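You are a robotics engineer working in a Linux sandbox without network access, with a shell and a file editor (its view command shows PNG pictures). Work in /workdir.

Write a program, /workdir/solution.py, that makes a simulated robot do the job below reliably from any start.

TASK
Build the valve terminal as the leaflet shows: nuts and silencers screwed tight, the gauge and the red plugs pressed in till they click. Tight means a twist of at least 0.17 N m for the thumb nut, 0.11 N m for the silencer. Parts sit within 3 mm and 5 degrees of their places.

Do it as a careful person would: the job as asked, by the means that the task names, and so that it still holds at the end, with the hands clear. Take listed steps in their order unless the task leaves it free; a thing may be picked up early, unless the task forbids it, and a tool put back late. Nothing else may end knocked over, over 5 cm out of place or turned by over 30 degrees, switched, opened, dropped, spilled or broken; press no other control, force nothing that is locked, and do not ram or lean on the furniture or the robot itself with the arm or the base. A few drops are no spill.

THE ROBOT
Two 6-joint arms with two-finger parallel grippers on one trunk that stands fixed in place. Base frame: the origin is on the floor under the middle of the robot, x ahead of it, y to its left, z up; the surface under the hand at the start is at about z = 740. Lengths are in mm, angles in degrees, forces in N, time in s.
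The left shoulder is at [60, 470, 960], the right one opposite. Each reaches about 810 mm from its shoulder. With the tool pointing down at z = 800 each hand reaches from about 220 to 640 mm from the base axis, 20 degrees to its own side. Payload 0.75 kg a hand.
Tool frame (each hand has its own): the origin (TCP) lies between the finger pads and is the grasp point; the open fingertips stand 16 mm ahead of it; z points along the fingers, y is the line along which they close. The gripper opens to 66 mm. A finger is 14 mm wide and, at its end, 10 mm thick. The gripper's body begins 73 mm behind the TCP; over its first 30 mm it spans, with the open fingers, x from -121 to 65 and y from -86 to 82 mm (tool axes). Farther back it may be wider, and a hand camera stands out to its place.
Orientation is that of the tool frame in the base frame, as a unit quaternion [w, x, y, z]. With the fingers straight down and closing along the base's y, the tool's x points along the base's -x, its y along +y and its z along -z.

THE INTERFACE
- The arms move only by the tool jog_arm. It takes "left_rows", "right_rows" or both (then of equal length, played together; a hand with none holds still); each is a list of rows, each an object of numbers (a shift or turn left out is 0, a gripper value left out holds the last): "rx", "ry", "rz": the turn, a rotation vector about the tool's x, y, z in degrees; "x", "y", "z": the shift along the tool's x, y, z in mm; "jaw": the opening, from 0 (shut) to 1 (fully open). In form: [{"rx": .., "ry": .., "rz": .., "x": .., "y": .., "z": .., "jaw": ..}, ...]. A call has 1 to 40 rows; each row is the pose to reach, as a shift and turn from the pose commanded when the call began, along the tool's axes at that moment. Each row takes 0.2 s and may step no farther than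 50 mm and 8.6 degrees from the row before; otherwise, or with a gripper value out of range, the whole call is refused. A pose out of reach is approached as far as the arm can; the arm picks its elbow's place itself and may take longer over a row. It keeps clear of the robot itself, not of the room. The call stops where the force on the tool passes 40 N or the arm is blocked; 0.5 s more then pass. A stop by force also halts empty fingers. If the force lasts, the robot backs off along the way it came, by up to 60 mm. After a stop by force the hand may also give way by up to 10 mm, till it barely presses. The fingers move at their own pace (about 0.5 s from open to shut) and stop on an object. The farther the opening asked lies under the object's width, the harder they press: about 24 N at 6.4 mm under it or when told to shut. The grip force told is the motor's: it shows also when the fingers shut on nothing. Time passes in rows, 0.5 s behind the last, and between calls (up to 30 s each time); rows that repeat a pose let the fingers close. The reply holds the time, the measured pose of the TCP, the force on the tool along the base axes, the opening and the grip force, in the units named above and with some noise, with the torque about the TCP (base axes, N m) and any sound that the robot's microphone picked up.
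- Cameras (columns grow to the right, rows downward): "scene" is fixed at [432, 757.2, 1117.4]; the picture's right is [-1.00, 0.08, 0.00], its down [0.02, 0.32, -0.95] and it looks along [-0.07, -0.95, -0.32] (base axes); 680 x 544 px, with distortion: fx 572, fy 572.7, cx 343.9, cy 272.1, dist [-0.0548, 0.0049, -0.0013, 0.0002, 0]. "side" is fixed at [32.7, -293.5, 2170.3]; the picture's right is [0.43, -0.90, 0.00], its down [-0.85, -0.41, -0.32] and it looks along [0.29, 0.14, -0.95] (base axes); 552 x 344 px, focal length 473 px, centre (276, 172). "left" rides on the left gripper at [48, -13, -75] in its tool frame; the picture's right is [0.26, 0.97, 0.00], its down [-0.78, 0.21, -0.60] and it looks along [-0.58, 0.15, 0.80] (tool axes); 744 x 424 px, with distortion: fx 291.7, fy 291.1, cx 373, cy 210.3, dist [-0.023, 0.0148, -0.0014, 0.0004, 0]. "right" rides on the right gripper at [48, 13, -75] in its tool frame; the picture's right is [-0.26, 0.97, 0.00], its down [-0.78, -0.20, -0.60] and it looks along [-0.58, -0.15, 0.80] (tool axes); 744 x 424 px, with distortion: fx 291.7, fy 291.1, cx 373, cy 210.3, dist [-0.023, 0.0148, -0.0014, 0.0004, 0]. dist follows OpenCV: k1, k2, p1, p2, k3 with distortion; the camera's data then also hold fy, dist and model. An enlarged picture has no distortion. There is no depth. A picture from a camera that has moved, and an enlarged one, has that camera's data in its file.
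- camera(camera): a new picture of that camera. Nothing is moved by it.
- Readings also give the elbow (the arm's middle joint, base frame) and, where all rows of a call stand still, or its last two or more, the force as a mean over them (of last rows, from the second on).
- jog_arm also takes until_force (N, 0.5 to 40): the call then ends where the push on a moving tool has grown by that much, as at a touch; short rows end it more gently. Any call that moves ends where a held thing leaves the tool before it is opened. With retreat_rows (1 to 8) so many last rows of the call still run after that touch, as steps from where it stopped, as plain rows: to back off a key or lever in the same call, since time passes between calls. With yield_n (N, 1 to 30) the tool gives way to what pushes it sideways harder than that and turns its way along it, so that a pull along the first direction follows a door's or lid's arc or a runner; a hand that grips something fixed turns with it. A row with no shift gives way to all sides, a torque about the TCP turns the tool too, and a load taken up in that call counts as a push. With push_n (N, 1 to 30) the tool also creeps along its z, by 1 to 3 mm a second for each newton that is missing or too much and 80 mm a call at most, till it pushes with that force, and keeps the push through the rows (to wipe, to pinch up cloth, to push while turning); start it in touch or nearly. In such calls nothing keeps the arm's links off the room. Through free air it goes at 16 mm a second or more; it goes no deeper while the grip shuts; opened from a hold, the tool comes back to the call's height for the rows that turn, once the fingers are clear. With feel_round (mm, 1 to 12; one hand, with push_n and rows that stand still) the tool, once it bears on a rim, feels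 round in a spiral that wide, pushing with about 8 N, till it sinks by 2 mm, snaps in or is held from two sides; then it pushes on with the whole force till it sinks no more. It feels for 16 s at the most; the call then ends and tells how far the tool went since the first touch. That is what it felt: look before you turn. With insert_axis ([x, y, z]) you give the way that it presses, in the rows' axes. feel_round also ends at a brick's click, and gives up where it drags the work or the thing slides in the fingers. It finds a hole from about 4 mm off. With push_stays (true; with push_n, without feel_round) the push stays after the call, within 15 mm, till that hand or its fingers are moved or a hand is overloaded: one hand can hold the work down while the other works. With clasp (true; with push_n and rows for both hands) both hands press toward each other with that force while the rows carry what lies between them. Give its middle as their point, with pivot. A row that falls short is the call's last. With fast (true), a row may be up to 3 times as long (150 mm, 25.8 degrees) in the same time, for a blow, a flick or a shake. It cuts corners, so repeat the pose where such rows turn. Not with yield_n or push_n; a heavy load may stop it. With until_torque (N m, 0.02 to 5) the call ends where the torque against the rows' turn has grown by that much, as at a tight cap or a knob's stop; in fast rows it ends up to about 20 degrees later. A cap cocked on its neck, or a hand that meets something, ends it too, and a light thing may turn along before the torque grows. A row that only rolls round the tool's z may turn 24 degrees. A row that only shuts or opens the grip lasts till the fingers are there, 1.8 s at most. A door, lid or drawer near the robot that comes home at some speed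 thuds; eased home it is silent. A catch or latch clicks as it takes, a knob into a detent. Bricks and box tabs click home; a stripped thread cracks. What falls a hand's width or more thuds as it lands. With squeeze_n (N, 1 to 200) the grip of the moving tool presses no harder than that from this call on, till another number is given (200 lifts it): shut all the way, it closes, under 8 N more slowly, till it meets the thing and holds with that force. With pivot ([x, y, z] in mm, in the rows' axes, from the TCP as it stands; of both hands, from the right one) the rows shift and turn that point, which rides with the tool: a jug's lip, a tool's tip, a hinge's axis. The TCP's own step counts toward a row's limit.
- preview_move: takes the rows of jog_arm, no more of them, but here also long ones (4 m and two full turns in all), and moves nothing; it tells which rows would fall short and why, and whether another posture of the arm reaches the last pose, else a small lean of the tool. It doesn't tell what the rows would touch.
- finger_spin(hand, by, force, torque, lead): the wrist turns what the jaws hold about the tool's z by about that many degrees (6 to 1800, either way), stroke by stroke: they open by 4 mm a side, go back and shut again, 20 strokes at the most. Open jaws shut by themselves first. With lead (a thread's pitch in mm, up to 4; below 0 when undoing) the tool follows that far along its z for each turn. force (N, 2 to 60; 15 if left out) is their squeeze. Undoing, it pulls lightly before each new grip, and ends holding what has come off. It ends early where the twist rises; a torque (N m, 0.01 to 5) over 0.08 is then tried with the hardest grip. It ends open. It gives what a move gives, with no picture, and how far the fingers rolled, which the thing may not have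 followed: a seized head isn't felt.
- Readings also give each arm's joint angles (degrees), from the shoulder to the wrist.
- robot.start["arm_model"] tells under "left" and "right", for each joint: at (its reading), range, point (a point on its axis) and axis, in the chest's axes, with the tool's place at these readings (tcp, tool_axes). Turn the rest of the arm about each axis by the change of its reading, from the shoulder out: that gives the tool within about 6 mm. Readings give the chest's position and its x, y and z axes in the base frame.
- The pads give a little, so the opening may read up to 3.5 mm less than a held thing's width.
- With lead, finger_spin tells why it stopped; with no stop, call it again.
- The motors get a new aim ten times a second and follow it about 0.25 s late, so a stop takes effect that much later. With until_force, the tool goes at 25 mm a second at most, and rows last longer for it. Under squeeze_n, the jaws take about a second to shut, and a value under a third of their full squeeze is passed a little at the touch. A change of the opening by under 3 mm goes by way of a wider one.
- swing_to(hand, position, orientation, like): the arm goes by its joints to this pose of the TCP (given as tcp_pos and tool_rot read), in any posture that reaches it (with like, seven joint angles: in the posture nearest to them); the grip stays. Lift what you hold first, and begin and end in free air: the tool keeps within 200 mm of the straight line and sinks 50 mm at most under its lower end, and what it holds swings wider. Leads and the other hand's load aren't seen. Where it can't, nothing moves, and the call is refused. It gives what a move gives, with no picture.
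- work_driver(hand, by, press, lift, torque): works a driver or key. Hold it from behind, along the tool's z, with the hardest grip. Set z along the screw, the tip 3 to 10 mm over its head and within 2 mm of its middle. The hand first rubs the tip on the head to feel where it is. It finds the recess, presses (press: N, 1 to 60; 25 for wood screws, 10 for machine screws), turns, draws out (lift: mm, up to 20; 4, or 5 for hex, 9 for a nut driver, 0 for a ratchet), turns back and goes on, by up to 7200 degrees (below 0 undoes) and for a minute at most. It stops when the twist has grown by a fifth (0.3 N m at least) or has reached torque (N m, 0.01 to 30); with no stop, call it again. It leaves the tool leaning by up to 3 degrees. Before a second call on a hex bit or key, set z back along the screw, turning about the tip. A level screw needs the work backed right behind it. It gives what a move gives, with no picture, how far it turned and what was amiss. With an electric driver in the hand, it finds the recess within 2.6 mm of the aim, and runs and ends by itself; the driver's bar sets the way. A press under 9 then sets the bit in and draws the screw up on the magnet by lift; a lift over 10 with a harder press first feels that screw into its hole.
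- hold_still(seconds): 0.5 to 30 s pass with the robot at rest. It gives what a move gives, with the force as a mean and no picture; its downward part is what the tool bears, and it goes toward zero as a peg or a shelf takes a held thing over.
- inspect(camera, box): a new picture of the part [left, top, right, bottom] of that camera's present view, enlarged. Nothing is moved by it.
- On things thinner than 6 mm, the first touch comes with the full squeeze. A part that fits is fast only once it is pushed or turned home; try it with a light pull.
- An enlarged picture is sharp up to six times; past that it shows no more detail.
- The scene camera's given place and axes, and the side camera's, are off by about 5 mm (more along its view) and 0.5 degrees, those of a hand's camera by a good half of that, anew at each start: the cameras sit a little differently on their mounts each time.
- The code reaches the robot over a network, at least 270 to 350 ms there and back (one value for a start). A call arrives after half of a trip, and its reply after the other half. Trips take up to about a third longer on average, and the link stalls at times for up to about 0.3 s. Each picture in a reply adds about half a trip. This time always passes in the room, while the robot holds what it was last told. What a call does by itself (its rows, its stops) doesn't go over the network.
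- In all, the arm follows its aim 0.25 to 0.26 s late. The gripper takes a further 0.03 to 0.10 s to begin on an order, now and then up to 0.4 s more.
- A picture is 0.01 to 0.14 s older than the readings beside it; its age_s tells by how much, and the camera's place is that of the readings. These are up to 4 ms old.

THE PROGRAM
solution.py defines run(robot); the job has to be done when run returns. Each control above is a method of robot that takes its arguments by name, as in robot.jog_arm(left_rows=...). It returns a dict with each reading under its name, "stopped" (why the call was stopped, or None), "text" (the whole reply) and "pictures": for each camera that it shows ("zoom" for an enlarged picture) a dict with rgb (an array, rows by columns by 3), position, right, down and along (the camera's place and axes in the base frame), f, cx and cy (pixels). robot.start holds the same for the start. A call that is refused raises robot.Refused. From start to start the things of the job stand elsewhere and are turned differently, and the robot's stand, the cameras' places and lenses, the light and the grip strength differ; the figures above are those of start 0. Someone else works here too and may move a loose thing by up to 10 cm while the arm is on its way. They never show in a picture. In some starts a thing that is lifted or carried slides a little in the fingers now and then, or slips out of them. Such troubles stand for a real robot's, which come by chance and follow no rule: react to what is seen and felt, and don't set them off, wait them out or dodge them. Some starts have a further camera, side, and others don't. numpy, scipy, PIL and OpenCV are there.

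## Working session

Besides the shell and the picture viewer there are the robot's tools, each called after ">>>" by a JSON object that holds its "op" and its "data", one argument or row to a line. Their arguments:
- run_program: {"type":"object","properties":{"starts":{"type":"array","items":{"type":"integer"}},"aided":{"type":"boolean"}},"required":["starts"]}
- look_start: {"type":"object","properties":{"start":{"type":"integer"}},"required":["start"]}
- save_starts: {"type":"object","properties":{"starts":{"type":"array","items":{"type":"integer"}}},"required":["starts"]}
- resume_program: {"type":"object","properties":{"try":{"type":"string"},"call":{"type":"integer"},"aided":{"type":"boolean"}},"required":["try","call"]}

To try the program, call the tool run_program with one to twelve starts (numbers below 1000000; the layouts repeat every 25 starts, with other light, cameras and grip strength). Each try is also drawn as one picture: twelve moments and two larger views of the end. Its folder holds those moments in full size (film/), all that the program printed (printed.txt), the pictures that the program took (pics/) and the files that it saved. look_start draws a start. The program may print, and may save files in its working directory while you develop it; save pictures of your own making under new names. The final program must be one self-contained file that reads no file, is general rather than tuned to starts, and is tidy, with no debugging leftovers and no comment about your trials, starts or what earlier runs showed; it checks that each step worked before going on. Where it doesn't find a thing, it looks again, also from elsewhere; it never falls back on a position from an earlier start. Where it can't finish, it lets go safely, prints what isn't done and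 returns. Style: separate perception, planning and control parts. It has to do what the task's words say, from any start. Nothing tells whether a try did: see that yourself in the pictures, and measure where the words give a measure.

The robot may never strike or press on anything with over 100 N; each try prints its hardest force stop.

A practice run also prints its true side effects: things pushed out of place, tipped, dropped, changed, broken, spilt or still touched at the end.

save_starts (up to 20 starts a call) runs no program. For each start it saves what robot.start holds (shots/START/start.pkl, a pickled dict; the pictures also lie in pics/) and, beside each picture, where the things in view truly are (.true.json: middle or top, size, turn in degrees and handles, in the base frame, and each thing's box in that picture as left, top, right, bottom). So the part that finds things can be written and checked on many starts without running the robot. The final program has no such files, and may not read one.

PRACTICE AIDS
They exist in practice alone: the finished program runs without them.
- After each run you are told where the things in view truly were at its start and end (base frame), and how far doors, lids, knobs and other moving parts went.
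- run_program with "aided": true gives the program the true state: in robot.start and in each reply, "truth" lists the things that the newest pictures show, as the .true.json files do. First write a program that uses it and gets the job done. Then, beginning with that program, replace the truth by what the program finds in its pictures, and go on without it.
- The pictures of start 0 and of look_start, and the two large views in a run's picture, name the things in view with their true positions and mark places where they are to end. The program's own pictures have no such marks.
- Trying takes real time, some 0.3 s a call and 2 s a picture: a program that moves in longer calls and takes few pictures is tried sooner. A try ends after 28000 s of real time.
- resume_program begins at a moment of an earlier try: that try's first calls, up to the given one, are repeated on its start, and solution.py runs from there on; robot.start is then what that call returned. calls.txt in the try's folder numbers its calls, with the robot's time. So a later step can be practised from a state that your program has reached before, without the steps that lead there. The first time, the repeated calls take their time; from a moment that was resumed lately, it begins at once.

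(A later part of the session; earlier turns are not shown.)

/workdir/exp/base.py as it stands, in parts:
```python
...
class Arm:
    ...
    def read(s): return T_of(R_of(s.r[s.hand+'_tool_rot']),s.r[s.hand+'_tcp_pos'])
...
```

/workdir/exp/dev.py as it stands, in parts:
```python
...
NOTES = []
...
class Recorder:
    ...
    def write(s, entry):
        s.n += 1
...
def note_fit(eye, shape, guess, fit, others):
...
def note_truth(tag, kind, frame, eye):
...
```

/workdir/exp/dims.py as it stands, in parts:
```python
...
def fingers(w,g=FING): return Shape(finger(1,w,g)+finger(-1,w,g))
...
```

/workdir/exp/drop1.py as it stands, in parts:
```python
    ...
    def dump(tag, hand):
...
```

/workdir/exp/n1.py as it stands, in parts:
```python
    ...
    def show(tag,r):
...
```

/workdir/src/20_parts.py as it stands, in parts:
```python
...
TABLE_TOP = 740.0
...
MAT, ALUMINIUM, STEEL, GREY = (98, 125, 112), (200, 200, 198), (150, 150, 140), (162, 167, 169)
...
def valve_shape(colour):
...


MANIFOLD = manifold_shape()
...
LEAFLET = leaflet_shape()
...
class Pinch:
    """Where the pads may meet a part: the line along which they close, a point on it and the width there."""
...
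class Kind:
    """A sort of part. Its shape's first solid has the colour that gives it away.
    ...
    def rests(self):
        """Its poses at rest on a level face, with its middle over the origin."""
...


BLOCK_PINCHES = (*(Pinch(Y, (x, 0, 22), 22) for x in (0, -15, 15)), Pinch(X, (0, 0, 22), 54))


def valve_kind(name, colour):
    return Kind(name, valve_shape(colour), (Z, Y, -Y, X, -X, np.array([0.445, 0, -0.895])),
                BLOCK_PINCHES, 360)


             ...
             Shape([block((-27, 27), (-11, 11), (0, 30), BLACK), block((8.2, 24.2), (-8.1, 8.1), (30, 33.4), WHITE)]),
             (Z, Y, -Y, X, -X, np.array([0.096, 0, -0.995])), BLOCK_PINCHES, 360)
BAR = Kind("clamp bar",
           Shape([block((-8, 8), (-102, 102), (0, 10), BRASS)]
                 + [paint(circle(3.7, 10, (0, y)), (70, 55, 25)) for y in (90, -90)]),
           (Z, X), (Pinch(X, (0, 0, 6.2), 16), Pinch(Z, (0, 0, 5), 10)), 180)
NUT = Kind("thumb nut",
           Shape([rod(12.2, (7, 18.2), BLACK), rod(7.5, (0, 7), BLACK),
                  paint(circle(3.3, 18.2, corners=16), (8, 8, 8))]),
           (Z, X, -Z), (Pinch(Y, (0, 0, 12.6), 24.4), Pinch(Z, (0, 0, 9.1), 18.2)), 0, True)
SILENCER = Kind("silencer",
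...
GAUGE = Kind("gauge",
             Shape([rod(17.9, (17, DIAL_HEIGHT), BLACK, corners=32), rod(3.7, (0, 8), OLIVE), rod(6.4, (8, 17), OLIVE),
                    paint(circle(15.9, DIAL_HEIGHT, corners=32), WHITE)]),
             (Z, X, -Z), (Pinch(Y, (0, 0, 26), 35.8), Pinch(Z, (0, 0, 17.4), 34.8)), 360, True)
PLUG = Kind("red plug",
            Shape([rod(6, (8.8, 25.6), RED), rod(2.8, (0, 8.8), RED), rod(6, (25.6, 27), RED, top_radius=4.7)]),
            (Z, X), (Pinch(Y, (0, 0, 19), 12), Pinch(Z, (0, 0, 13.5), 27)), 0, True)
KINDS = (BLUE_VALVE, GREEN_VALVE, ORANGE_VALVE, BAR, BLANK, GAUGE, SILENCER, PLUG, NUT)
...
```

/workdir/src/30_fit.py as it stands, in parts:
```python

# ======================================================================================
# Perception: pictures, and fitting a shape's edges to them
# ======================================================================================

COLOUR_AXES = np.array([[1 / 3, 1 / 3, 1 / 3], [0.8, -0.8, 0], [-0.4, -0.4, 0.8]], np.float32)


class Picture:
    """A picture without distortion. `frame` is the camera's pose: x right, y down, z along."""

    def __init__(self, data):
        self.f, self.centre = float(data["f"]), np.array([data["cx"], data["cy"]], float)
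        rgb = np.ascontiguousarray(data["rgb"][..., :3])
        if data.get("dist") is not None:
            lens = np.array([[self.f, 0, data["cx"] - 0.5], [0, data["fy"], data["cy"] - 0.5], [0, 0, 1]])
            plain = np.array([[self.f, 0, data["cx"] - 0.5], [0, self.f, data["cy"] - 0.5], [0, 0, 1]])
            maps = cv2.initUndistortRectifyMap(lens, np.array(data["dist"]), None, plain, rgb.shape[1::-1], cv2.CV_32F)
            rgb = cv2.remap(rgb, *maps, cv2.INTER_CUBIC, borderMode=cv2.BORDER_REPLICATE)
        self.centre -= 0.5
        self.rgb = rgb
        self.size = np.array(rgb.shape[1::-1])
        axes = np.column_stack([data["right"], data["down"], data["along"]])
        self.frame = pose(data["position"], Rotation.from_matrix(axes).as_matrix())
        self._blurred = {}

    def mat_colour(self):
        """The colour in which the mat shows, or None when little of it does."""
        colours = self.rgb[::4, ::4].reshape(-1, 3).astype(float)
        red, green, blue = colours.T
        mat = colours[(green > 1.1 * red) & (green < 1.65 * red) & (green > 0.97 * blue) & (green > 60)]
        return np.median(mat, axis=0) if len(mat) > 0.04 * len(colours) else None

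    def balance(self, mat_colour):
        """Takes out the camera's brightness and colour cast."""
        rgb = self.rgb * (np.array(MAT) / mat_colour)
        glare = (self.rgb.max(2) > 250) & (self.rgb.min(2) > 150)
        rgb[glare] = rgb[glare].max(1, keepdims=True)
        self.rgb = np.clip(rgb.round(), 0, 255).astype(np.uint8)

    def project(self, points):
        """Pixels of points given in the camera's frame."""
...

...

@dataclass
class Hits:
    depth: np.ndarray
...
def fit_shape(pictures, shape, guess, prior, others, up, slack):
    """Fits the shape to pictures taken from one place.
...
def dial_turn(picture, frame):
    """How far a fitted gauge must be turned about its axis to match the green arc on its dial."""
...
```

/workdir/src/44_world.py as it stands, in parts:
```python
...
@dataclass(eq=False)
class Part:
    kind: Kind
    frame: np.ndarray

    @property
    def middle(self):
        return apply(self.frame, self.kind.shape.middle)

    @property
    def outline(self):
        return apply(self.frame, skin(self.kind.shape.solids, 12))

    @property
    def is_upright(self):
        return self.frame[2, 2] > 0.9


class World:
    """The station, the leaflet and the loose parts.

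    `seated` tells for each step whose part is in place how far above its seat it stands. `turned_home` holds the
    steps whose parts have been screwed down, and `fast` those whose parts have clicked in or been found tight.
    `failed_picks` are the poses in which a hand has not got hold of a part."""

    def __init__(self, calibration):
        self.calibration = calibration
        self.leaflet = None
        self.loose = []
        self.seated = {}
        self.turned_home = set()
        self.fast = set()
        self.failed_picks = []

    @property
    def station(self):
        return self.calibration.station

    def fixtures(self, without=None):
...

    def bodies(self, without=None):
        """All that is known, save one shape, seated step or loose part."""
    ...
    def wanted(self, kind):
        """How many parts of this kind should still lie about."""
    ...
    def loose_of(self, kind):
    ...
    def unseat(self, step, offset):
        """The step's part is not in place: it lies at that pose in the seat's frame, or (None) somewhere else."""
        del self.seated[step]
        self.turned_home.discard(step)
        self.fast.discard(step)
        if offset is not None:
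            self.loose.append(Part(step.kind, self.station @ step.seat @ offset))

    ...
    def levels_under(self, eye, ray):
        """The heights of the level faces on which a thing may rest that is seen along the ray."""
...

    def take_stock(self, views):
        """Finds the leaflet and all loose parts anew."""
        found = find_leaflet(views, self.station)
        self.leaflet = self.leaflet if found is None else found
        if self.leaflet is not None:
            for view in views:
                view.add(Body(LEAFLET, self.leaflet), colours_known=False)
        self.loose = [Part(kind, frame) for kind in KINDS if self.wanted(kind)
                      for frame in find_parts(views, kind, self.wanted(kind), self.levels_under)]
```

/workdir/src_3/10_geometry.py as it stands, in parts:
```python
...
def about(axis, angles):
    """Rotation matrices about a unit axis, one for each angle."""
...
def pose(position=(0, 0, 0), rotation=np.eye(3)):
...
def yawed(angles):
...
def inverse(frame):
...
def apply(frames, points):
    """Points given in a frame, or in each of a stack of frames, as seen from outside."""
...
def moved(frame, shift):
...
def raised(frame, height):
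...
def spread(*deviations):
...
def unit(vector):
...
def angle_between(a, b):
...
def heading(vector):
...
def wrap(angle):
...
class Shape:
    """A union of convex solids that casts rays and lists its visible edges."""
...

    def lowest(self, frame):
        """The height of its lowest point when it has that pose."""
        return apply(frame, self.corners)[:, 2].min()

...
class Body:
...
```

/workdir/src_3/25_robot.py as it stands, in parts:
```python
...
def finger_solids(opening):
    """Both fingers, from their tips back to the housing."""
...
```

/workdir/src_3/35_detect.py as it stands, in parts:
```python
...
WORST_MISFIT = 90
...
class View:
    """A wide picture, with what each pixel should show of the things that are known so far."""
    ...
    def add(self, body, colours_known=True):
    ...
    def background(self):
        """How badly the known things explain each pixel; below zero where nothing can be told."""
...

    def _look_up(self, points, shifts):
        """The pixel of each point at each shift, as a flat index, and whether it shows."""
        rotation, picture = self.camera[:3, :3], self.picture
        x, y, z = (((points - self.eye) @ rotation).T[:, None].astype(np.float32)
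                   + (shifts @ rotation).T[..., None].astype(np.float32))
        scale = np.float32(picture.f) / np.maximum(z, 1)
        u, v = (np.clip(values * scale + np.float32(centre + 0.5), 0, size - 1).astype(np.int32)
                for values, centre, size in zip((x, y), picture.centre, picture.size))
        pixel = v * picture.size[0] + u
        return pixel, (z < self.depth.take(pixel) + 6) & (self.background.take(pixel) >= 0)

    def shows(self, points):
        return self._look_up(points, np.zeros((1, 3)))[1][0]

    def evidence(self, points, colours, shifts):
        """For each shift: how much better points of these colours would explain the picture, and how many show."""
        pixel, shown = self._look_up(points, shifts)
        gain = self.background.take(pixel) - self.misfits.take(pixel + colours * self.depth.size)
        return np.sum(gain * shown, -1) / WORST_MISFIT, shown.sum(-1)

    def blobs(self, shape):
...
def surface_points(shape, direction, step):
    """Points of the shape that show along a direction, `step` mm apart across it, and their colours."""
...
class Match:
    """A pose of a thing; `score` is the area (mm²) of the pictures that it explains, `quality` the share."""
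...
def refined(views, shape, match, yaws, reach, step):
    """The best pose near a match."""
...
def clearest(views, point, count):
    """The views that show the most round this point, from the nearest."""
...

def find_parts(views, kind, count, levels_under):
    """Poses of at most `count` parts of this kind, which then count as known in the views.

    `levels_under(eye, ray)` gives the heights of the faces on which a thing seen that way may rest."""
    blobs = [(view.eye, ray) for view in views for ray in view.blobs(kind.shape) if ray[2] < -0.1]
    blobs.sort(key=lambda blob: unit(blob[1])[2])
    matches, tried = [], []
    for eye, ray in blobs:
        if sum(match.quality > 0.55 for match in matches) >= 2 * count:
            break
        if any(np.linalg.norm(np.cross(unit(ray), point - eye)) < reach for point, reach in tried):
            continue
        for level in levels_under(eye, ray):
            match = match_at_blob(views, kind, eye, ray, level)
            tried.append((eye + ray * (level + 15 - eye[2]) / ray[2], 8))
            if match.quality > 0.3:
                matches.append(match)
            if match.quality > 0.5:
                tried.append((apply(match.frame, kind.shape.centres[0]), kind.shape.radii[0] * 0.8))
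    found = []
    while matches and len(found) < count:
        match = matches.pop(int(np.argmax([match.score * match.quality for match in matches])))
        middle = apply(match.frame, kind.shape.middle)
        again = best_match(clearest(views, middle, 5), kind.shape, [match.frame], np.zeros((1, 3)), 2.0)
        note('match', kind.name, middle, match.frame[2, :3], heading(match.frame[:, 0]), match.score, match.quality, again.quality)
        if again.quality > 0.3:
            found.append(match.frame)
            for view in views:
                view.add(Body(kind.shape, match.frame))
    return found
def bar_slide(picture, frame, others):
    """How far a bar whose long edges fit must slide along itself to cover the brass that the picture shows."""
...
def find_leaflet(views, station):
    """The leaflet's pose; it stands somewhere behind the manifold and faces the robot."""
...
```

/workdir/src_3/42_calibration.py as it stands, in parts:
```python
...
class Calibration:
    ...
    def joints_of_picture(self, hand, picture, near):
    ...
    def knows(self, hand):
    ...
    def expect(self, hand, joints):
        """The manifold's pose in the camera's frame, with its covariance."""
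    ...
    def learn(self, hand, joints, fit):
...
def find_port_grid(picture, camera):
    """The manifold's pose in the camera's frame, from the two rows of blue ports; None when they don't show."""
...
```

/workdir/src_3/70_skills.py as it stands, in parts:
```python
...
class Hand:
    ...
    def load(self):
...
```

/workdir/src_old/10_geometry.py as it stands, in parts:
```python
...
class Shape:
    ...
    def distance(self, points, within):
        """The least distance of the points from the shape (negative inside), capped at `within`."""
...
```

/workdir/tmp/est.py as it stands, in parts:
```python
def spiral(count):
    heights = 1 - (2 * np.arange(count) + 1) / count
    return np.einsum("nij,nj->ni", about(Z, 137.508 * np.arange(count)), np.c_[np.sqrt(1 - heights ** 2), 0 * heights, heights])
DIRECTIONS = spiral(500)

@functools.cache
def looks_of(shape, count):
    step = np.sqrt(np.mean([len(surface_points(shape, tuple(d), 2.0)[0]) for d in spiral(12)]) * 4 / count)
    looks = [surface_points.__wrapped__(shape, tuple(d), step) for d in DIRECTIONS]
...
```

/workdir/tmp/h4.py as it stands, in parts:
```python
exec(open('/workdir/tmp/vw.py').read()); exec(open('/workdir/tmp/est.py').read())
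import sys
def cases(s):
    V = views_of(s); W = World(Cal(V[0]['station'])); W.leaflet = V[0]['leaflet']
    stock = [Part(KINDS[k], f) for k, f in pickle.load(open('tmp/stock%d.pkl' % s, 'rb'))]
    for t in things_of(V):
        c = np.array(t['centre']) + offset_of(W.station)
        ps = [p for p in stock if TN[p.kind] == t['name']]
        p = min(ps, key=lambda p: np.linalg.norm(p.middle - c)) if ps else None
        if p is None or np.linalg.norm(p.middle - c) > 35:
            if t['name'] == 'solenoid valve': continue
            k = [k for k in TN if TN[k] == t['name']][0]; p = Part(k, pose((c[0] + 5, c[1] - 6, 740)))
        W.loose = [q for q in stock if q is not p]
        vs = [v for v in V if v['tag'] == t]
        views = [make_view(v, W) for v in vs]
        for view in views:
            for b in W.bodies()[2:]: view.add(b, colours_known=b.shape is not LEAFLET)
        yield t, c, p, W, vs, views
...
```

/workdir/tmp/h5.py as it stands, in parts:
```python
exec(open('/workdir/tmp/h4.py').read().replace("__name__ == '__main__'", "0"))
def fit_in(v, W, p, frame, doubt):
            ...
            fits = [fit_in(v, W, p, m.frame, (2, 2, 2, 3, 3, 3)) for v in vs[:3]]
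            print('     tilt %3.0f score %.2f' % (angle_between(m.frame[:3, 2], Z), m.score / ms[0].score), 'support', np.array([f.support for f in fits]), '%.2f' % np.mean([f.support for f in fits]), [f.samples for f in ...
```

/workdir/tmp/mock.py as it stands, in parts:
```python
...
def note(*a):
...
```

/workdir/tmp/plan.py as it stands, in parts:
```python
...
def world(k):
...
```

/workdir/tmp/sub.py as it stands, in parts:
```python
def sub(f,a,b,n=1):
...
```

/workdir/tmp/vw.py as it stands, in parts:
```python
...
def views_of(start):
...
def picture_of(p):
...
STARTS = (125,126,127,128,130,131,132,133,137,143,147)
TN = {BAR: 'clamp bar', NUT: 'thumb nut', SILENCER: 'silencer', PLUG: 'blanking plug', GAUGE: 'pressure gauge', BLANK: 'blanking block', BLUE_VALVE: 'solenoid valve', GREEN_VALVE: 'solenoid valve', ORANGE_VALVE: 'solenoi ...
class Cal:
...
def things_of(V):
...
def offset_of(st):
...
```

```bash
cd /workdir && rm -rf src_3b && cp -r src src_3b && cat tmp/sub.py && cat > tmp/ed1.py <<'E'
import sys; sys.path.insert(0, '/workdir/tmp')
from sub import sub
# geometry
sub('10', '''@dataclass
class Solid:''', '''def spiral(count):
    """Directions that are spread evenly all round."""
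    heights = 1 - (2 * np.arange(count) + 1) / count
    return (about(Z, 137.508 * np.arange(count)) @ about(Y, np.degrees(np.arccos(heights))))[:, :, 2]


@dataclass
class Solid:''')
sub('10', '''    def lowest(self, frame):
        """The height of its lowest point when it has that pose."""
        return apply(frame, self.corners)[:, 2].min()''', '''    def lowest(self, frames):
        """The height of its lowest point when it has that pose, or each of these."""
        return (frames[..., 2, :3] @ self.corners.T).min(-1) + frames[..., 2, 3]''')
# parts
sub('20', '''BLOCK_PINCHES = (*(Pinch(Y, (x, 0, 22), 22) for x in (0, -15, 15)), Pinch(X, (0, 0, 22), 54))


def valve_kind(name, colour):
    return Kind(name, valve_shape(colour), (Z, Y, -Y, X, -X, np.array([0.445, 0, -0.895])),
                BLOCK_PINCHES, 360)
''', '''def tipped(angle):
    """The direction of a part that points up when it has tipped over by that angle."""
    return about(Y, angle) @ Z


BLOCK_PINCHES = (*(Pinch(Y, (x, 0, 22), 22) for x in (0, -15, 15)), Pinch(X, (0, 0, 22), 54), Pinch(Z, (-12, 0, 15), 30))


def valve_kind(name, colour):
    return Kind(name, valve_shape(colour), (Z, Y, -Y, X, -X, tipped(153.6)), BLOCK_PINCHES, 360)
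''')
sub('20', "np.array([0.096, 0, -0.995])", "tipped(174.5)")
sub('20', "(Z, X, -Z), (Pinch(Y, (0, 0, 12.6), 24.4)", "(Z, X, -Z, tipped(56)), (Pinch(Y, (0, 0, 12.6), 24.4)")
sub('20', "(Z, X, -Z), (Pinch(Y, (0, 0, 26), 35.8)", "(Z, X, -Z, tipped(50.5)), (Pinch(Y, (0, 0, 26), 35.8)")
# detect
sub('35', '''    def _look_up(self, points, shifts):
        """The pixel of each point at each shift, as a flat index, and whether it shows."""
        rotation, picture = self.camera[:3, :3], self.picture
        x, y, z = (((points - self.eye) @ rotation).T[:, None].astype(np.float32)
                   + (shifts @ rotation).T[..., None].astype(np.float32))
        scale = np.float32(picture.f) / np.maximum(z, 1)
        u, v = (np.clip(values * scale + np.float32(centre + 0.5), 0, size - 1).astype(np.int32)
                for values, centre, size in zip((x, y), picture.centre, picture.size))
        pixel = v * picture.size[0] + u
        return pixel, (z < self.depth.take(pixel) + 6) & (self.background.take(pixel) >= 0)

    def shows(self, points):
        return self._look_up(points, np.zeros((1, 3)))[1][0]

    def evidence(self, points, colours, shifts):
        """For each shift: how much better points of these colours would explain the picture, and how many show."""
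        pixel, shown = self._look_up(points, shifts)
        gain = self.background.take(pixel) - self.misfits.take(pixel + colours * self.depth.size)
        return np.sum(gain * shown, -1) / WORST_MISFIT, shown.sum(-1)
''', '''    def gains(self, x, y, z, colours):
        """For points in the camera's frame: how much better these colours would explain them, and which of them show."""
        picture = self.picture
        scale = np.float32(picture.f) / np.maximum(z, 1)
        u, v = (np.clip(values * scale + np.float32(centre + 0.5), 0, size - 1).astype(np.int32)
                for values, centre, size in zip((x, y), picture.centre, picture.size))
        pixel = v * picture.size[0] + u
        shown = (z < self.depth.take(pixel) + 6) & (self.background.take(pixel) >= 0)
        return (self.background.take(pixel) - self.misfits.take(pixel + colours * self.depth.size)) * shown, shown

    def shows(self, points):
        return self.gains(*apply(inverse(self.camera), points).T, 0)[1]

    def evidence(self, points, colours, shifts):
        """For each shift: how much better points of these colours would explain the picture, and how many show."""
        rotation = self.camera[:3, :3]
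        gain, shown = self.gains(*(((points - self.eye) @ rotation).T[:, None].astype(np.float32)
                                   + (shifts @ rotation).T[..., None].astype(np.float32)), colours)
        return gain.sum(-1) / WORST_MISFIT, shown.sum(-1)
''')
sub('35', '''def find_parts(views, kind, count, levels_under):
    """Poses of at most `count` parts of this kind, which then count as known in the views.

    `levels_under(eye, ray)` gives the heights of the faces on which a thing seen that way may rest."""
    blobs = [(view.eye, ray) for view in views for ray in view.blobs(kind.shape) if ray[2] < -0.1]
    blobs.sort(key=lambda blob: unit(blob[1])[2])
    matches, tried = [], []
    for eye, ray in blobs:
        if sum(match.quality > 0.55 for match in matches) >= 2 * count:
            break''', '''def still_shows(views, shape, frame):
    """Whether the views show the shape in that pose, within a few mm."""
    views = clearest(views, apply(frame, shape.middle), 3)
    return refined(views, shape, Match(frame, 0, 0), [0], 6, 2.0).quality > 0.45


def find_parts(views, kind, count, levels_under, mirages):
    """Poses of at most `count` parts of this kind, which then count as known in the views.

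    `levels_under(eye, ray)` gives the heights of the faces on which a thing seen that way may rest.
    `mirages` are places where a closer look has shown no such part; what seems to lie there is taken last."""
    def trust(match):
        middle = apply(match.frame, kind.shape.middle)
        return match.quality * 0.2 ** sum(np.linalg.norm(middle - mirage) < 20 for mirage in mirages)

    blobs = [(view.eye, ray) for view in views for ray in view.blobs(kind.shape) if ray[2] < -0.1]
    blobs.sort(key=lambda blob: unit(blob[1])[2])
    matches, tried = [], []
    for eye, ray in blobs:
        if sum(trust(match) > 0.55 for match in matches) >= 2 * count:
            break''')
sub('35', "[match.score * match.quality for match in matches]", "[match.score * trust(match) for match in matches]")
open('/workdir/src/37_search.py', 'w').write('''

# ======================================================================================
# Perception: how a part lies that may have tumbled any way
# ======================================================================================

DIRECTIONS = spiral(500)


@functools.cache
def looks_of(shape, count):
    """For each of the directions about so many points that show, their colours and the area of each."""
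    step = 2 * np.sqrt(np.mean([len(surface_points(shape, tuple(along), 2.0)[0]) for along in spiral(12)]) / count)
    looks = [np.c_[surface_points(shape, tuple(along), step)] for along in DIRECTIONS]
    table = np.zeros((len(looks), max(map(len, looks)), 5), np.float32)
    for row, look in zip(table, looks):
        row[:len(look), :4], row[:len(look), 4] = look, step ** 2
    return table[..., :3].copy(), table[..., 3].astype(np.int32), table[..., 4].copy()


def areas_explained(views, shape, frames, count):
    """The area of the views that the shape explains in each pose, judged by so many points, and the area that shows."""
    points, colours, areas = looks_of(shape, count)
    totals = np.zeros((2, len(frames)))
    for view in views:
        seen = (inverse(view.camera) @ frames).astype(np.float32)
        side = np.argmax((apply(seen, shape.middle[None]) @ seen[:, :3, :3])[:, 0] @ DIRECTIONS.T, axis=1)
        placed = seen[:, :3, :3] @ np.swapaxes(points[side], 1, 2) + seen[:, :3, 3:]
        totals += np.sum(view.gains(*np.swapaxes(placed, 0, 1), colours[side]) * areas[side], axis=2)
    return totals[0] / WORST_MISFIT, totals[1]


class PoseSearch:
    """Tries many poses of a part round a guess, and shakes the best ones less and less for as long as they improve."""

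    ROUNDS = ((5.0, 16, 50), (4.0, 16, 50), (3.0, 24, 150), (2.2, 24, 150), (1.6, 40, 150), (1.2, 60, 400), (0.7, 60, 400))

    def __init__(self, views, kind, guess):
        self.views, self.kind, self.shape, self.guess = views, kind, kind.shape, guess
        self.random = np.random.default_rng(0)

    def _scores(self, frames, count):
        sunk = TABLE_TOP - 1 - self.shape.lowest(frames)
        return areas_explained(self.views, self.shape, frames, count)[0] * np.clip(1 - 0.03 * sunk, 0, 1)

    def _scattered(self, rotations):
        """Poses with these rotations round the guess, most of them on its level and some higher up."""
        count, shape = len(rotations), self.shape
        middles = apply(self.guess, shape.middle) + self.random.normal(0, 10, (count, 3))
        frames = pose(middles, rotations) @ pose(-shape.middle)
        heights = (self.random.random(count) < 0.3) * self.random.exponential(8, count)
        return raised(frames, shape.lowest(self.guess) - shape.lowest(frames) + heights)

    def _shaken(self, frames, size, axes):
        """The poses shifted, and turned about these axes, by about that many mm."""
        shifts, turns = self.random.normal(0, size, (2, len(frames), 3))
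        rotations = Rotation.from_rotvec(turns * axes / min(self.shape.radius, 60)).as_matrix() @ frames[:, :3, :3]
        return pose(apply(frames, self.shape.middle[None])[:, 0] + 0.6 * shifts, rotations) @ pose(-self.shape.middle)

    def _best_apart(self, frames, scores, count):
        """The best poses that are all turned differently."""
        frames = frames[np.argsort(-scores)]
        axes = unit(frames[:, :3, 2 * self.kind.is_round:3].reshape(len(frames), -1))
        is_left, chosen = np.ones(len(frames), bool), []
        while is_left.any() and len(chosen) < count:
            chosen.append(is_left.argmax())
            is_left &= axes @ axes[chosen[-1]] < (0.985 if count > 12 else 0.95)
        return frames[chosen]

    def _climb(self, frames, axes, count):
        """So many good poses that grow out of these."""
        scores = self._scores(frames, self.ROUNDS[0][2])
        for size, tries, points in self.ROUNDS:
            frames = self._best_apart(frames, scores, int(count * (1 + 2 * size ** 2)))
            frames = np.r_[frames, self._shaken(np.tile(frames, (tries, 1, 1)), size, axes)].reshape(tries + 1, -1, 4, 4)
            scores = self._scores(frames.reshape(-1, 4, 4), points).reshape(tries + 1, -1)
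            frames, scores = frames[scores.argmax(0), np.arange(frames.shape[1])], scores.max(0)
        return self._best_apart(frames, scores, count)

    def matches(self):
        """The poses that the views leave open: the best ones of each rest, and of a part that is propped up anyhow."""
        found = [self._climb(self._scattered(about(Z, self.random.uniform(0, 360, 1500)) @ rest[:3, :3]), Z, 2)
                 for rest in self.kind.rests()]
        anyhow = np.r_[self._scattered(Rotation.random(6000, self.random).as_matrix()), np.concatenate(found),
                       self._shaken(np.tile(self.guess, (2000, 1, 1)), 8, 1)]
        frames = np.concatenate(found + [self._climb(anyhow, 1, 4)])
        scores, shown = areas_explained(self.views, self.shape, frames, 400)
        return [Match(frame, score, score / max(area, 1)) for frame, score, area in zip(frames, scores, shown)
                if score > max(0.85 * scores.max(), 0)]
''')
# world
sub('44', '''class Part:
    kind: Kind
    frame: np.ndarray
''', '''class Part:
    """A loose part. One that `may_have_tumbled` has to be studied from several sides before it is taken."""
    kind: Kind
    frame: np.ndarray
    may_have_tumbled: bool = False
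''')
sub('44', '''    `failed_picks` are the poses in which a hand has not got hold of a part."""''', '''    `failed_picks` are the poses in which a hand has not got hold of a part, and `mirages` are parts that a close look
    has not found where they seemed to be."""''')
sub('44', '''        self.failed_picks = []

    @property
    def station''', '''        self.failed_picks = []
        self.mirages = []

    @property
    def station''')
sub('44', "self.loose.append(Part(step.kind, self.station @ step.seat @ offset))", "self.loose.append(Part(step.kind, self.station @ step.seat @ offset, may_have_tumbled=True))")
sub('44', '''    def take_stock(self, views):
        """Finds the leaflet and all loose parts anew."""
        found = find_leaflet(views, self.station)''', '''    def take_stock(self, views):
        """Finds the leaflet, keeps the loose parts that still show where they were and finds the others anew."""
        has_looked_before = bool(self.loose or self.seated)
        found = find_leaflet(views, self.station)''')
sub('44', '''        self.loose = [Part(kind, frame) for kind in KINDS if self.wanted(kind)
                      for frame in find_parts(views, kind, self.wanted(kind), self.levels_under)]''', '''        self.loose = [part for part in self.loose if still_shows(views, part.kind.shape, part.frame)]
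        for view, part in itertools.product(views, self.loose):
            view.add(Body(part.kind.shape, part.frame))
        for kind in KINDS:
            mirages = [part.middle for part in self.mirages if part.kind is kind]
            frames = find_parts(views, kind, self.wanted(kind) - len(self.loose_of(kind)), self.levels_under, mirages)
            self.loose += [Part(kind, frame, may_have_tumbled=has_looked_before) for frame in frames]''')
E
./py tmp/ed1.py
cat > src/46_eye.py <<'E'


# ======================================================================================
# Perception: what a hand's camera shows
# ======================================================================================

@dataclass
class Shot:
    """Pictures taken from one place, the wide one first, with the camera's pose and the fingers that show in them."""
    pictures: list
    camera: np.ndarray
    fingers: Body

    def view(self, bodies):
        """The wide picture, in which to look for what these bodies don't explain."""
        view = View(self.pictures[0], self.camera)
        for body in [self.fingers] + bodies:
            view.add(body, colours_known=body is not self.fingers and body.shape is not LEAFLET)
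        return view

    def _in_view(self, bodies):
        """The bodies and the fingers in the camera's frame."""
        return [Body(body.shape, inverse(self.camera) @ body.frame) for body in bodies + [self.fingers]]

    def fit(self, shape, guess, prior, others, slack, pictures=None):
        """Fits a shape; `guess` and `others` are given in the base frame, the fit in the camera's."""
        back = inverse(self.camera)
        fit = fit_shape(pictures or self.pictures, shape, back @ guess, prior, self._in_view(others), back[:3, 2], slack)
        note_fit(self, shape, back @ guess, fit, self._in_view(others))
        return fit

    def fit_part(self, kind, guess, doubt, others, slack, axes=np.eye(3)):
        """Fits a part from a guess with that doubt along these axes; returns its pose and the share of edges that show.

        The bar's ends are looked for all along it, and the gauge's turn is read off its dial."""
        into_part = np.kron(np.eye(2), guess[:3, :3].T @ axes)
        fit_from = functools.partial(self.fit, kind.shape, prior=into_part @ spread(*doubt) @ into_part.T, others=others,
                                     slack=max(slack, 2 * doubt[0]), pictures=self.pictures[::-1])
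        fit = fit_from(guess)
        slide = bar_slide(self.pictures[0], fit.frame, self._in_view(others)) if kind is BAR else 0
        if abs(slide) > 3:
            note("slide", slide)
            slid = fit_from(self.camera @ fit.frame @ pose(slide * Y))
            fit = slid if slid.support > fit.support + 0.03 else fit
        shows_dial = kind is GAUGE and fit.frame[:3, 2] @ unit(fit.frame[:3, 3]) < -0.3
        frame = fit.frame @ yawed(dial_turn(self.pictures[-1], fit.frame) if shows_dial else 0)
        return self.camera @ frame, fit.support * (fit.samples >= 40)

    def find_part(self, kind, guess, doubts, others, slack, axes=np.eye(3), enough=0.72):
        """Fits a part with more and more doubt till enough of it shows; the least doubt is favoured.

        Returns the best pose and its merit, or None and nought."""
        best, best_merit = None, 0.0
        for index, doubt in enumerate(doubts):
            frame, support = self.fit_part(kind, guess, doubt, others, slack, axes)
            if (merit := support - 0.12 * bool(index)) > max(best_merit, 0.45):
                best, best_merit = frame, merit
            if best_merit > enough:
                break
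        return best, best_merit


def studied_pose(shots, part, others):
    """How the part lies, by its colours and its edges in shots from several sides; None when it doesn't show there."""
    kind, best, best_merit = part.kind, None, 0.0
    for match in PoseSearch([shot.view(others) for shot in shots], kind, part.frame).matches():
        frame = match.frame
        if kind is BAR and frame[2, 2] < 0:
            frame = frame @ pose(2 * BAR.shape.middle, about(Y, 180))
        fits = [shot.fit_part(kind, frame, (2, 2, 2, 3, 3, 3), others, 4) for shot in shots]
        merit = np.mean([support for _, support in fits]) + 0.5 * match.quality
        note("studied", kind.name, angle_between(frame[:3, 2], Z), match.score, match.quality, [round(float(s), 2) for _, s in fits], merit)
        if match.quality > 0.1 and merit > max(best_merit, 0.7):
            best, best_merit = max(fits, key=lambda fit: fit[1])[0], merit
    return best


class Eye:
    """What the camera on one hand tells of the station, of a loose part and of the part in the hand."""

    CONVINCING = 0.8

    def __init__(self, robot, arm, world):
        self.robot, self.arm, self.world = robot, arm, world
        self.hand, self.calibration = arm.hand, world.calibration
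        self.mat_colour = np.array(MAT)
        self.shot = None

    def shoot(self, focus=None, margin=14.0):
        """Takes a picture, and an enlarged one of what it shows of the body in focus."""
        wide, arm = Picture(self.robot.camera(camera=self.hand)["pictures"][self.hand]), self.arm
        arm.joints = self.calibration.joints_of_picture(self.hand, wide, arm.joints)
        if wide.mat_colour() is not None:
            self.mat_colour = wide.mat_colour()
        camera, pictures = self.calibration.camera(self.hand, arm.joints), [wide]
        if focus is not None:
            shape = focus.shape
            around = shape.middle + (shape.corners - shape.middle) * (1 + margin / shape.radius)
            pixels = wide.project(apply(inverse(camera) @ focus.frame, around))
            pictures += self._enlarged(wide.size, pixels[wide.shows(pixels, -40)])
        for picture in pictures:
            picture.balance(self.mat_colour)
        self.shot = Shot(pictures, camera, Body(Shape(finger_solids(arm.opening)), arm.tool))
        return self.shot

    def _enlarged(self, whole, pixels):
        """A picture of what lies round these pixels, unless they fill most of the whole."""
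        share = np.max(np.ptp(pixels, axis=0) / whole) if len(pixels) else 1.0
        if share > 0.85:
            return []
        size = whole * max(share, 1 / 6)
        corner = np.clip((pixels.min(0) + pixels.max(0) - size) / 2, 0, whole - size)
        box = np.r_[corner, corner + size].round().astype(int).tolist()
        return [Picture(self.robot.inspect(camera=self.hand, box=box)["pictures"]["zoom"])]

    def station(self, held=()):
        """The station's pose as the last shot shows it, or None. Each sighting improves the calibration."""
        shot = self.shot
        if self.calibration.knows(self.hand):
            seen, prior = self.calibration.expect(self.hand, self.arm.joints)
        else:
            seen, prior = find_port_grid(shot.pictures[0], shot.camera), spread(4, 4, 8, 5, 8, 2)
            if seen is None:
                return None
        for slack in (2 * np.sqrt(prior[0, 0] + prior[1, 1]), 3):
            shift = shot.camera @ seen @ inverse(self.world.station)
            others = [Body(body.shape, shift @ body.frame) for body in self.world.fixtures(without=MANIFOLD)]
            fit = shot.fit(MANIFOLD, shot.camera @ seen, prior, others + list(held), slack)
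            seen = fit.frame
            if slack < 4 and fit.support > 0.72:
                self.calibration.learn(self.hand, self.arm.joints, fit)
                shot.camera, shot.fingers.frame = self.calibration.camera(self.hand, self.arm.joints), self.arm.tool
                return shot.camera @ fit.frame
        return None

    def loose_part(self, part):
        """Where a loose part lies, from near by, and whether that is convincing; None when it is not there."""
        shot = self.shoot(Body(part.kind.shape, part.frame))
        frame, merit = shot.find_part(part.kind, part.frame, ((5, 5, 1.5, 0.4, 0.4, 5), (6, 6, 2.5, 4, 4, 8)),
                                      self.world.bodies(without=part), 10, enough=self.CONVINCING)
        note_truth("loose", part.kind, frame, self)
        return frame, merit > self.CONVINCING

    def shoot_load(self, load):
        self.shoot(load, margin=18)

    def station_past(self, load):
        """The station's pose in a new shot of the held part, or else the pose that is known."""
        in_tool = inverse(self.arm.tool) @ load.frame
        self.shoot_load(load)
        station = self.station([Body(load.shape, self.arm.tool @ in_tool)])
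        return self.world.station if station is None else station

    def held_part(self, kind, guess):
        """Where the last shot shows the part in the hand; None when it doesn't."""
        tool = self.arm.tool
        doubts = ((1.5, 0.7, 0.7 if kind.is_round else 1.5, 0.7, 2, 2), (5, 1.5, 5, 2, 10, 6))
        frame, _ = self.shot.find_part(kind, guess, doubts, self.world.bodies(), 3, tool[:3, :3])
        if frame is not None and kind in (NUT, PLUG):
            # The fingers hide its sides, so the picture gives its direction but not its distance.
            middle, expected = (apply(place, kind.shape.middle) for place in (frame, guess))
            ray = middle - self.shot.camera[:3, 3]
            frame = moved(frame, ray * ((expected - middle) @ tool[:3, 2]) / (ray @ tool[:3, 2]))
        note_truth("held", kind, frame, self)
        return frame

    def seated_part(self, step):
        """The pose of the step's part in the frame of its seat; None when it isn't near where it should be."""
        place = raised(step.seat, self.world.seated[step])
        shot = self.shoot(Body(step.kind.shape, self.world.station @ place))
        station = self.station()
        station = self.world.station if station is None else station
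        frame, _ = shot.find_part(step.kind, station @ place, ((0.4, 0.4, 2, 1.5, 1.5, 1.5), (4, 4, 6, 8, 8, 8)),
                                  self.world.bodies(without=step), 3)
        note_truth("seat", step.kind, frame, self)
        return None if frame is None else inverse(station @ step.seat) @ frame
E
cat > tmp/h6.py <<'E'
exec(open('/workdir/tmp/vw.py').read())
import sys
def cases(s):
    V = views_of(s); W = World(Cal(V[0]['station'])); W.leaflet = V[0]['leaflet']
    stock = [Part(KINDS[k], f) for k, f in pickle.load(open('tmp/stock%d.pkl' % s, 'rb'))]
    for t in things_of(V):
        c = np.array(t['centre']) + offset_of(W.station)
        ps = [p for p in stock if TN[p.kind] == t['name']]
        p = min(ps, key=lambda p: np.linalg.norm(p.middle - c)) if ps else None
        if p is None or np.linalg.norm(p.middle - c) > 35:
            if t['name'] == 'solenoid valve': continue
            k = [k for k in TN if TN[k] == t['name']][0]; p = Part(k, pose((c[0] + 5, c[1] - 6, 740)))
        W.loose = [q for q in stock if q is not p and np.linalg.norm(q.middle - c) > 15]
        shots = [Shot([picture_of(x) for x in v['pics']], v['camera'], Body(Shape(finger_solids(v['opening'])), v['tool'])) for v in V if v['tag'] == t]
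        yield t, c, p, W, shots
if __name__ == '__main__':
  out = []
  for s in map(int, sys.argv[1:]):
    for t, c, p, W, shots in cases(s):
        t0 = time.time(); NOTES.clear()
        f = studied_pose(shots[:3], p, W.bodies())
        st = [n for n in NOTES if 'studied' in n]; merits = sorted([float(n.split()[-1]) for n in st])[::-1]
        if f is None: print(s, p.kind.name, t['tilt'], 'NONE', merits[:3]); continue
        out.append((s, KINDS.index(p.kind), f, t))
        d = apply(f, p.kind.shape.middle) - c; tilt = angle_between(f[:3, 2], Z); want = min(t['tilt'], 180 - t['tilt']) if p.kind is BAR else t['tilt']
        last = shots[-1].find_part(p.kind, f, ((5, 5, 1.5, 0.4, 0.4, 5), (6, 6, 2.5, 4, 4, 8)), W.bodies(), 10, enough=0.8)[1]
        print(s, '%-14s' % p.kind.name, '%3d' % t['tilt'], 'tilt %3.0f' % tilt, d.round(0), 'yaw %4.0f' % wrap(heading(f[:, 0]) - t['yaw'] - 90), merits[:3], len(st), 'look %.2f' % last, 'BAD' if abs(tilt - want) > 6 or np.linalg.norm(d) > 7 else '   ', '%.0fs' % (time.time() - t0), flush=True)
  pickle.dump(out, open('tmp/studied%s.pkl' % sys.argv[1], 'wb'))
E
(./py tmp/h6.py 125 126 127 128 130 131 > tmp/a.txt 2>&1 & ./py tmp/h6.py 132 133 137 143 147 > tmp/b.txt 2>&1; wait); cat tmp/a.txt tmp/b.txt
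```

```text
def sub(f,a,b,n=1):
    import glob
    f=glob.glob('/workdir/src/'+f+'*')[0]
    s=open(f).read(); assert s.count(a)>=1,(f,a); assert n!=1 or s.count(a)==1,(f,a,s.count(a)); open(f,'w').write(s.replace(a,b))
125 thumb nut      180 tilt 179 [-0.  1.  2.] yaw  -81 [1.36, 1.36, 1.35] 9 look 1.00     14s
125 silencer        90 tilt  89 [1. 1. 0.] yaw  -98 [1.24, 1.23] 2 look 0.84     12s
125 silencer        90 tilt  92 [0. 0. 0.] yaw -176 [1.1, 1.1, 1.01] 3 look 0.75     13s
125 clamp bar        0 tilt   1 [-0. -0. -1.] yaw   -0 [1.43, 1.43, 1.43] 6 look 1.00     13s
125 gauge           90 tilt  89 [ 2.  2. -1.] yaw   61 [1.21, 1.19] 2 look 0.90     13s
125 blue valve      90 tilt  89 [ 4. -1. -1.] yaw   83 [1.35, 1.35] 2 look 0.87     12s
125 green valve    152 tilt 152 [ 3. -0. -2.] yaw  179 [1.16, 1.16] 2 look 0.84     11s
126 red plug        90 tilt  88 [ 1.  1. -1.] yaw -163 [1.44, 1.44] 2 look 1.00     9s
126 silencer        90 tilt  93 [ 1.  1. -0.] yaw -178 [1.16, 1.14] 2 look 0.84     8s
126 orange valve    90 tilt  90 [ 2. -0. -1.] yaw  -30 [1.32, 1.32] 2 look 0.87     10s
126 thumb nut       90 tilt  88 [1. 1. 1.] yaw -160 [1.33, 1.16, 1.13] 10 look 0.80     12s
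126 blanking block  90 tilt  90 [ 1.  2. -2.] yaw   -2 [1.38, 1.38, 1.25] 7 look 0.92     16s
126 red plug        90 tilt  91 [ 1.  1. -2.] yaw  137 [1.42, 1.42, 1.37] 3 look 1.00     7s
126 thumb nut      180 tilt 178 [-1. -1.  0.] yaw  135 [1.42, 1.42, 1.25] 10 look 1.00     15s
126 gauge           90 tilt  89 [-0.  1. -2.] yaw   89 [1.1, 1.1] 2 look 0.89     6s
126 green valve     90 tilt  89 [-0. -1. -1.] yaw -152 [1.28, 1.28] 2 look 0.86     6s
126 blue valve      90 tilt  90 [-2. -0.  0.] yaw  168 [1.29, 1.29] 2 look 0.85     9s
126 clamp bar      180 tilt   1 [ 1. -1. -2.] yaw -179 [1.41, 1.41, 1.41] 8 look 1.00     6s
127 red plug        90 tilt  89 [-2.  1.  2.] yaw -162 [1.43, 1.43, 1.37] 3 look 0.98     5s
127 silencer        90 tilt  93 [-1. -0. -1.] yaw  -55 [1.23, 1.22] 2 look 0.89     6s
127 gauge           90 tilt  87 [-0.  0. -1.] yaw  -23 [1.17, 1.16, 0.61] 3 look 0.71     8s
127 thumb nut       52 tilt  51 [-0. -0.  2.] yaw  -55 [1.3, 1.29, 1.26] 10 look 0.82     12s
127 silencer        90 tilt  90 [ 1. -1. -2.] yaw  -98 [1.23, 1.22] 2 look 0.69     8s
127 clamp bar        0 tilt   2 [-1. -2.  0.] yaw -179 [1.45, 1.44, 1.44] 8 look 0.99     7s
127 orange valve    90 tilt  89 [1. 1. 0.] yaw  159 [1.14, 1.13] 2 look 0.89     7s
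127 blanking block  90 tilt  90 [-0. -0. -1.] yaw -150 [1.32, 1.32, 1.16] 8 look 0.90     10s
127 green valve     90 tilt  90 [-1. -0. -1.] yaw  -33 [1.27, 1.27] 2 look 0.80     8s
128 green valve     11 tilt   9 [ 1. -1. -0.] yaw   -2 [0.97, 0.92, 0.77] 3 look 0.75     11s
128 thumb nut      180 tilt 179 [0. 0. 3.] yaw  -87 [1.39, 1.37, 1.24] 10 look 1.00     12s
128 silencer        90 tilt  88 [ 1. -1.  1.] yaw -130 [1.17, 1.17, 1.03] 3 look 0.60     12s
128 gauge           90 tilt  89 [ 0.  2. -1.] yaw   17 [1.15, 1.15] 2 look 0.74     11s
128 thumb nut      180 tilt 179 [-0.  0.  3.] yaw   26 [1.4, 1.4, 1.23] 10 look 1.00     16s
128 clamp bar      180 tilt   5 [-1.  1. -0.] yaw    0 [1.39, 1.39, 1.39] 7 look 0.98     8s
128 orange valve    90 tilt  89 [-5.  1. -2.] yaw -146 [1.27, 1.27] 2 look 0.88     9s
130 gauge 180 NONE [0.3]
130 clamp bar       93 tilt  85 [ 2.  4. -2.] yaw -146 [1.29, 1.28, 1.28] 6 look 0.97     8s
130 silencer       100 tilt  98 [ 2. -0. -1.] yaw -161 [1.19, 1.17] 2 look 0.77     10s
130 thumb nut      180 tilt 179 [ 2. -0.  1.] yaw   99 [1.44, 1.4, 1.3] 10 look 1.00     20s
130 red plug        90 tilt  87 [-0.  0.  1.] yaw -178 [1.42, 1.42] 2 look 1.00     7s
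130 orange valve    90 tilt  89 [ 0. -1.  3.] yaw  -19 [1.27, 1.26] 2 look 0.81     10s
130 blue valve      90 tilt  91 [ 1. -3.  6.] yaw   78 [1.24, 1.24] 2 look 0.83     8s
131 gauge           90 tilt  90 [ 7. -2. -2.] yaw   11 [0.89, 0.84] 2 look 0.78 BAD 10s
131 red plug        90 tilt  89 [ 3. -1.  2.] yaw   19 [1.44, 1.44, 1.37] 3 look 1.00     6s
131 thumb nut       52 tilt 150 [1. 5. 8.] yaw -129 [0.91, 0.75, 0.72] 10 look 0.60 BAD 17s
131 silencer       100 tilt  99 [ 3.  2. -2.] yaw  -46 [1.19, 1.19] 2 look 0.81     8s
131 silencer       100 tilt  96 [ 2.  1. -2.] yaw   95 [1.07, 1.07] 2 look 0.75     11s
131 thumb nut      180 tilt 179 [1. 1. 1.] yaw  118 [1.43, 1.43, 1.22] 10 look 1.00     13s
131 clamp bar        0 tilt   1 [-1.  2. -1.] yaw    1 [1.45, 1.45, 1.45] 8 look 1.00     9s
131 orange valve    90 tilt  90 [-2.  1.  0.] yaw   -4 [1.4, 1.39] 2 look 0.99     9s
131 blanking block 90 NONE [0.53, 0.48, 0.44]
131 blue valve     101 tilt 100 [-1. -1.  0.] yaw -179 [1.27, 1.24, 0.94] 4 look 0.86     9s
131 green valve     90 tilt  92 [-2. -0. -2.] yaw  -24 [1.26, 1.26] 2 look 0.90     6s
132 silencer        90 tilt  89 [-2.  1. -2.] yaw   24 [1.27, 1.27] 2 look 0.90     11s
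132 red plug        90 tilt  87 [-3.  0. -0.] yaw -177 [1.43, 1.43, 1.34] 3 look 1.00     9s
132 gauge           90 tilt  88 [-1. -2. -3.] yaw   30 [1.28, 1.28] 2 look 0.85     17s
132 thumb nut       90 tilt  87 [-2.  2.  1.] yaw  -92 [1.28, 1.25, 1.2] 10 look 0.98     21s
132 silencer       100 tilt  99 [ 0. -1. -1.] yaw -163 [1.08, 1.01] 2 look 0.68     13s
132 green valve     90 tilt  89 [ 0. -1.  0.] yaw  -30 [1.26, 1.26] 2 look 0.80     16s
132 blue valve     103 tilt  97 [ 2.  1. -2.] yaw -172 [1.32, 1.3, 0.97] 3 look 0.79 BAD 15s
132 clamp bar        0 tilt   0 [ 2. -1. -1.] yaw   -1 [1.4, 1.4, 1.39] 7 look 1.00     11s
132 blanking block  90 tilt  90 [ 2. -0. -0.] yaw  178 [1.15, 1.15, 0.99] 8 look 0.81     14s
133 thumb nut       90 tilt  88 [-7. -3.  2.] yaw    5 [1.4, 1.4, 1.13] 10 look 0.78 BAD 13s
133 red plug        90 tilt  88 [-3. -1.  2.] yaw    5 [1.44, 1.43] 2 look 1.00     6s
133 gauge          180 tilt 179 [-3. -1. -0.] yaw  126 [1.23, 1.23] 2 look 0.86     7s
133 silencer        90 tilt  89 [-1. -1. -1.] yaw  -84 [1.21, 1.2] 2 look 0.77     8s
133 thumb nut      180 tilt 175 [-1. -3.  2.] yaw -151 [1.33, 1.32, 1.3] 9 look 0.97     11s
133 orange valve    90 tilt  89 [-1. -1. -0.] yaw   69 [1.25, 1.25] 2 look 0.95     12s
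133 silencer        90 tilt  92 [2. 1. 1.] yaw    8 [1.22, 1.22] 2 look 0.99     7s
133 blue valve      90 tilt  89 [ 2. -2.  2.] yaw  -30 [1.21, 1.2] 2 look 0.69     7s
133 green valve     79 tilt  80 [ 2.  1. -0.] yaw  -17 [0.98, 0.98, 0.75] 3 look 0.61     11s
133 clamp bar       13 tilt  14 [1. 0. 2.] yaw   -1 [1.43, 1.43, 1.38] 4 look 1.00     5s
137 silencer        90 tilt  90 [-2.  0. -1.] yaw  -64 [1.2, 1.2] 2 look 0.74     6s
137 silencer       100 tilt  99 [-3.  1. -2.] yaw   88 [1.16, 1.12] 2 look 0.83     5s
137 thumb nut       90 tilt  90 [-3. -0.  1.] yaw -103 [1.34, 1.17, 1.16] 10 look 0.87     12s
137 thumb nut       57 tilt 176 [-3. -0.  6.] yaw -102 [1.22, 1.2, 1.2] 10 look 0.77 BAD 13s
137 red plug       180 tilt 172 [ 0. -0. -1.] yaw  -74 [1.25, 1.19, 1.16] 7 look 1.00 BAD 10s
137 gauge           90 tilt  89 [ 0. -1. -3.] yaw -151 [1.17, 1.16, 0.76] 4 look 0.75     15s
137 clamp bar       91 tilt  90 [ 0. -0. -1.] yaw   90 [1.41, 1.4, 1.37] 4 look 0.97     5s
137 orange valve    90 tilt  85 [ 1. -0. -1.] yaw  141 [0.98, 0.97] 2 look 0.74     8s
137 blue valve      90 tilt  89 [ 1.  1. -0.] yaw   56 [1.21, 1.15] 2 look 0.84     8s
143 red plug        90 tilt  89 [0. 1. 4.] yaw    7 [1.44, 1.44, 1.33] 3 look 1.00     6s
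143 thumb nut 90 NONE [0.45, 0.19, 0.13]
143 silencer        90 tilt  91 [ 1. -1.  1.] yaw   91 [1.25, 1.24] 2 look 0.95     8s
143 silencer        90 tilt  92 [1. 1. 1.] yaw  -18 [1.29, 1.28] 2 look 0.96     8s
143 gauge          180 tilt 179 [0. 1. 1.] yaw   90 [1.3, 1.28, 1.05] 3 look 0.79     12s
143 green valve     90 tilt  90 [ 2. -2. -1.] yaw   -5 [1.25, 1.25] 2 look 0.93     11s
143 clamp bar       90 tilt  90 [ 5. -1. -1.] yaw -100 [1.32, 1.32, 1.3] 8 look 1.00     8s
143 orange valve    90 tilt  87 [ 2. -2.  1.] yaw  -35 [1.36, 1.36] 2 look 0.75     11s
147 silencer        50 tilt  50 [-1.  0. -1.] yaw   58 [1.38] 1 look 0.89     8s
147 gauge           90 tilt  89 [ 0. -3. -4.] yaw   -2 [1.25, 1.22] 2 look 0.86     9s
147 clamp bar        0 tilt   1 [-3. -4.  0.] yaw    0 [1.42, 1.42, 1.42] 8 look 1.00     9s
147 thumb nut       90 tilt  90 [-1.  0.  0.] yaw  -90 [1.2, 1.19, 0.93] 10 look 0.96     19s
147 red plug        90 tilt  88 [ 1. -1.  2.] yaw  166 [1.44, 1.44] 2 look 1.00     8s
147 thumb nut      180 tilt 179 [ 1. -2.  2.] yaw   40 [1.41, 1.41, 1.28] 10 look 1.00     15s
147 blanking block  81 tilt  91 [ 3.  2. -3.] yaw  -44 [1.01, 1.0, 0.84] 10 look 0.74 BAD 19s
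147 orange valve    90 tilt  90 [ 2. -2.  1.] yaw   14 [1.3, 1.3] 2 look 0.87     10s
```

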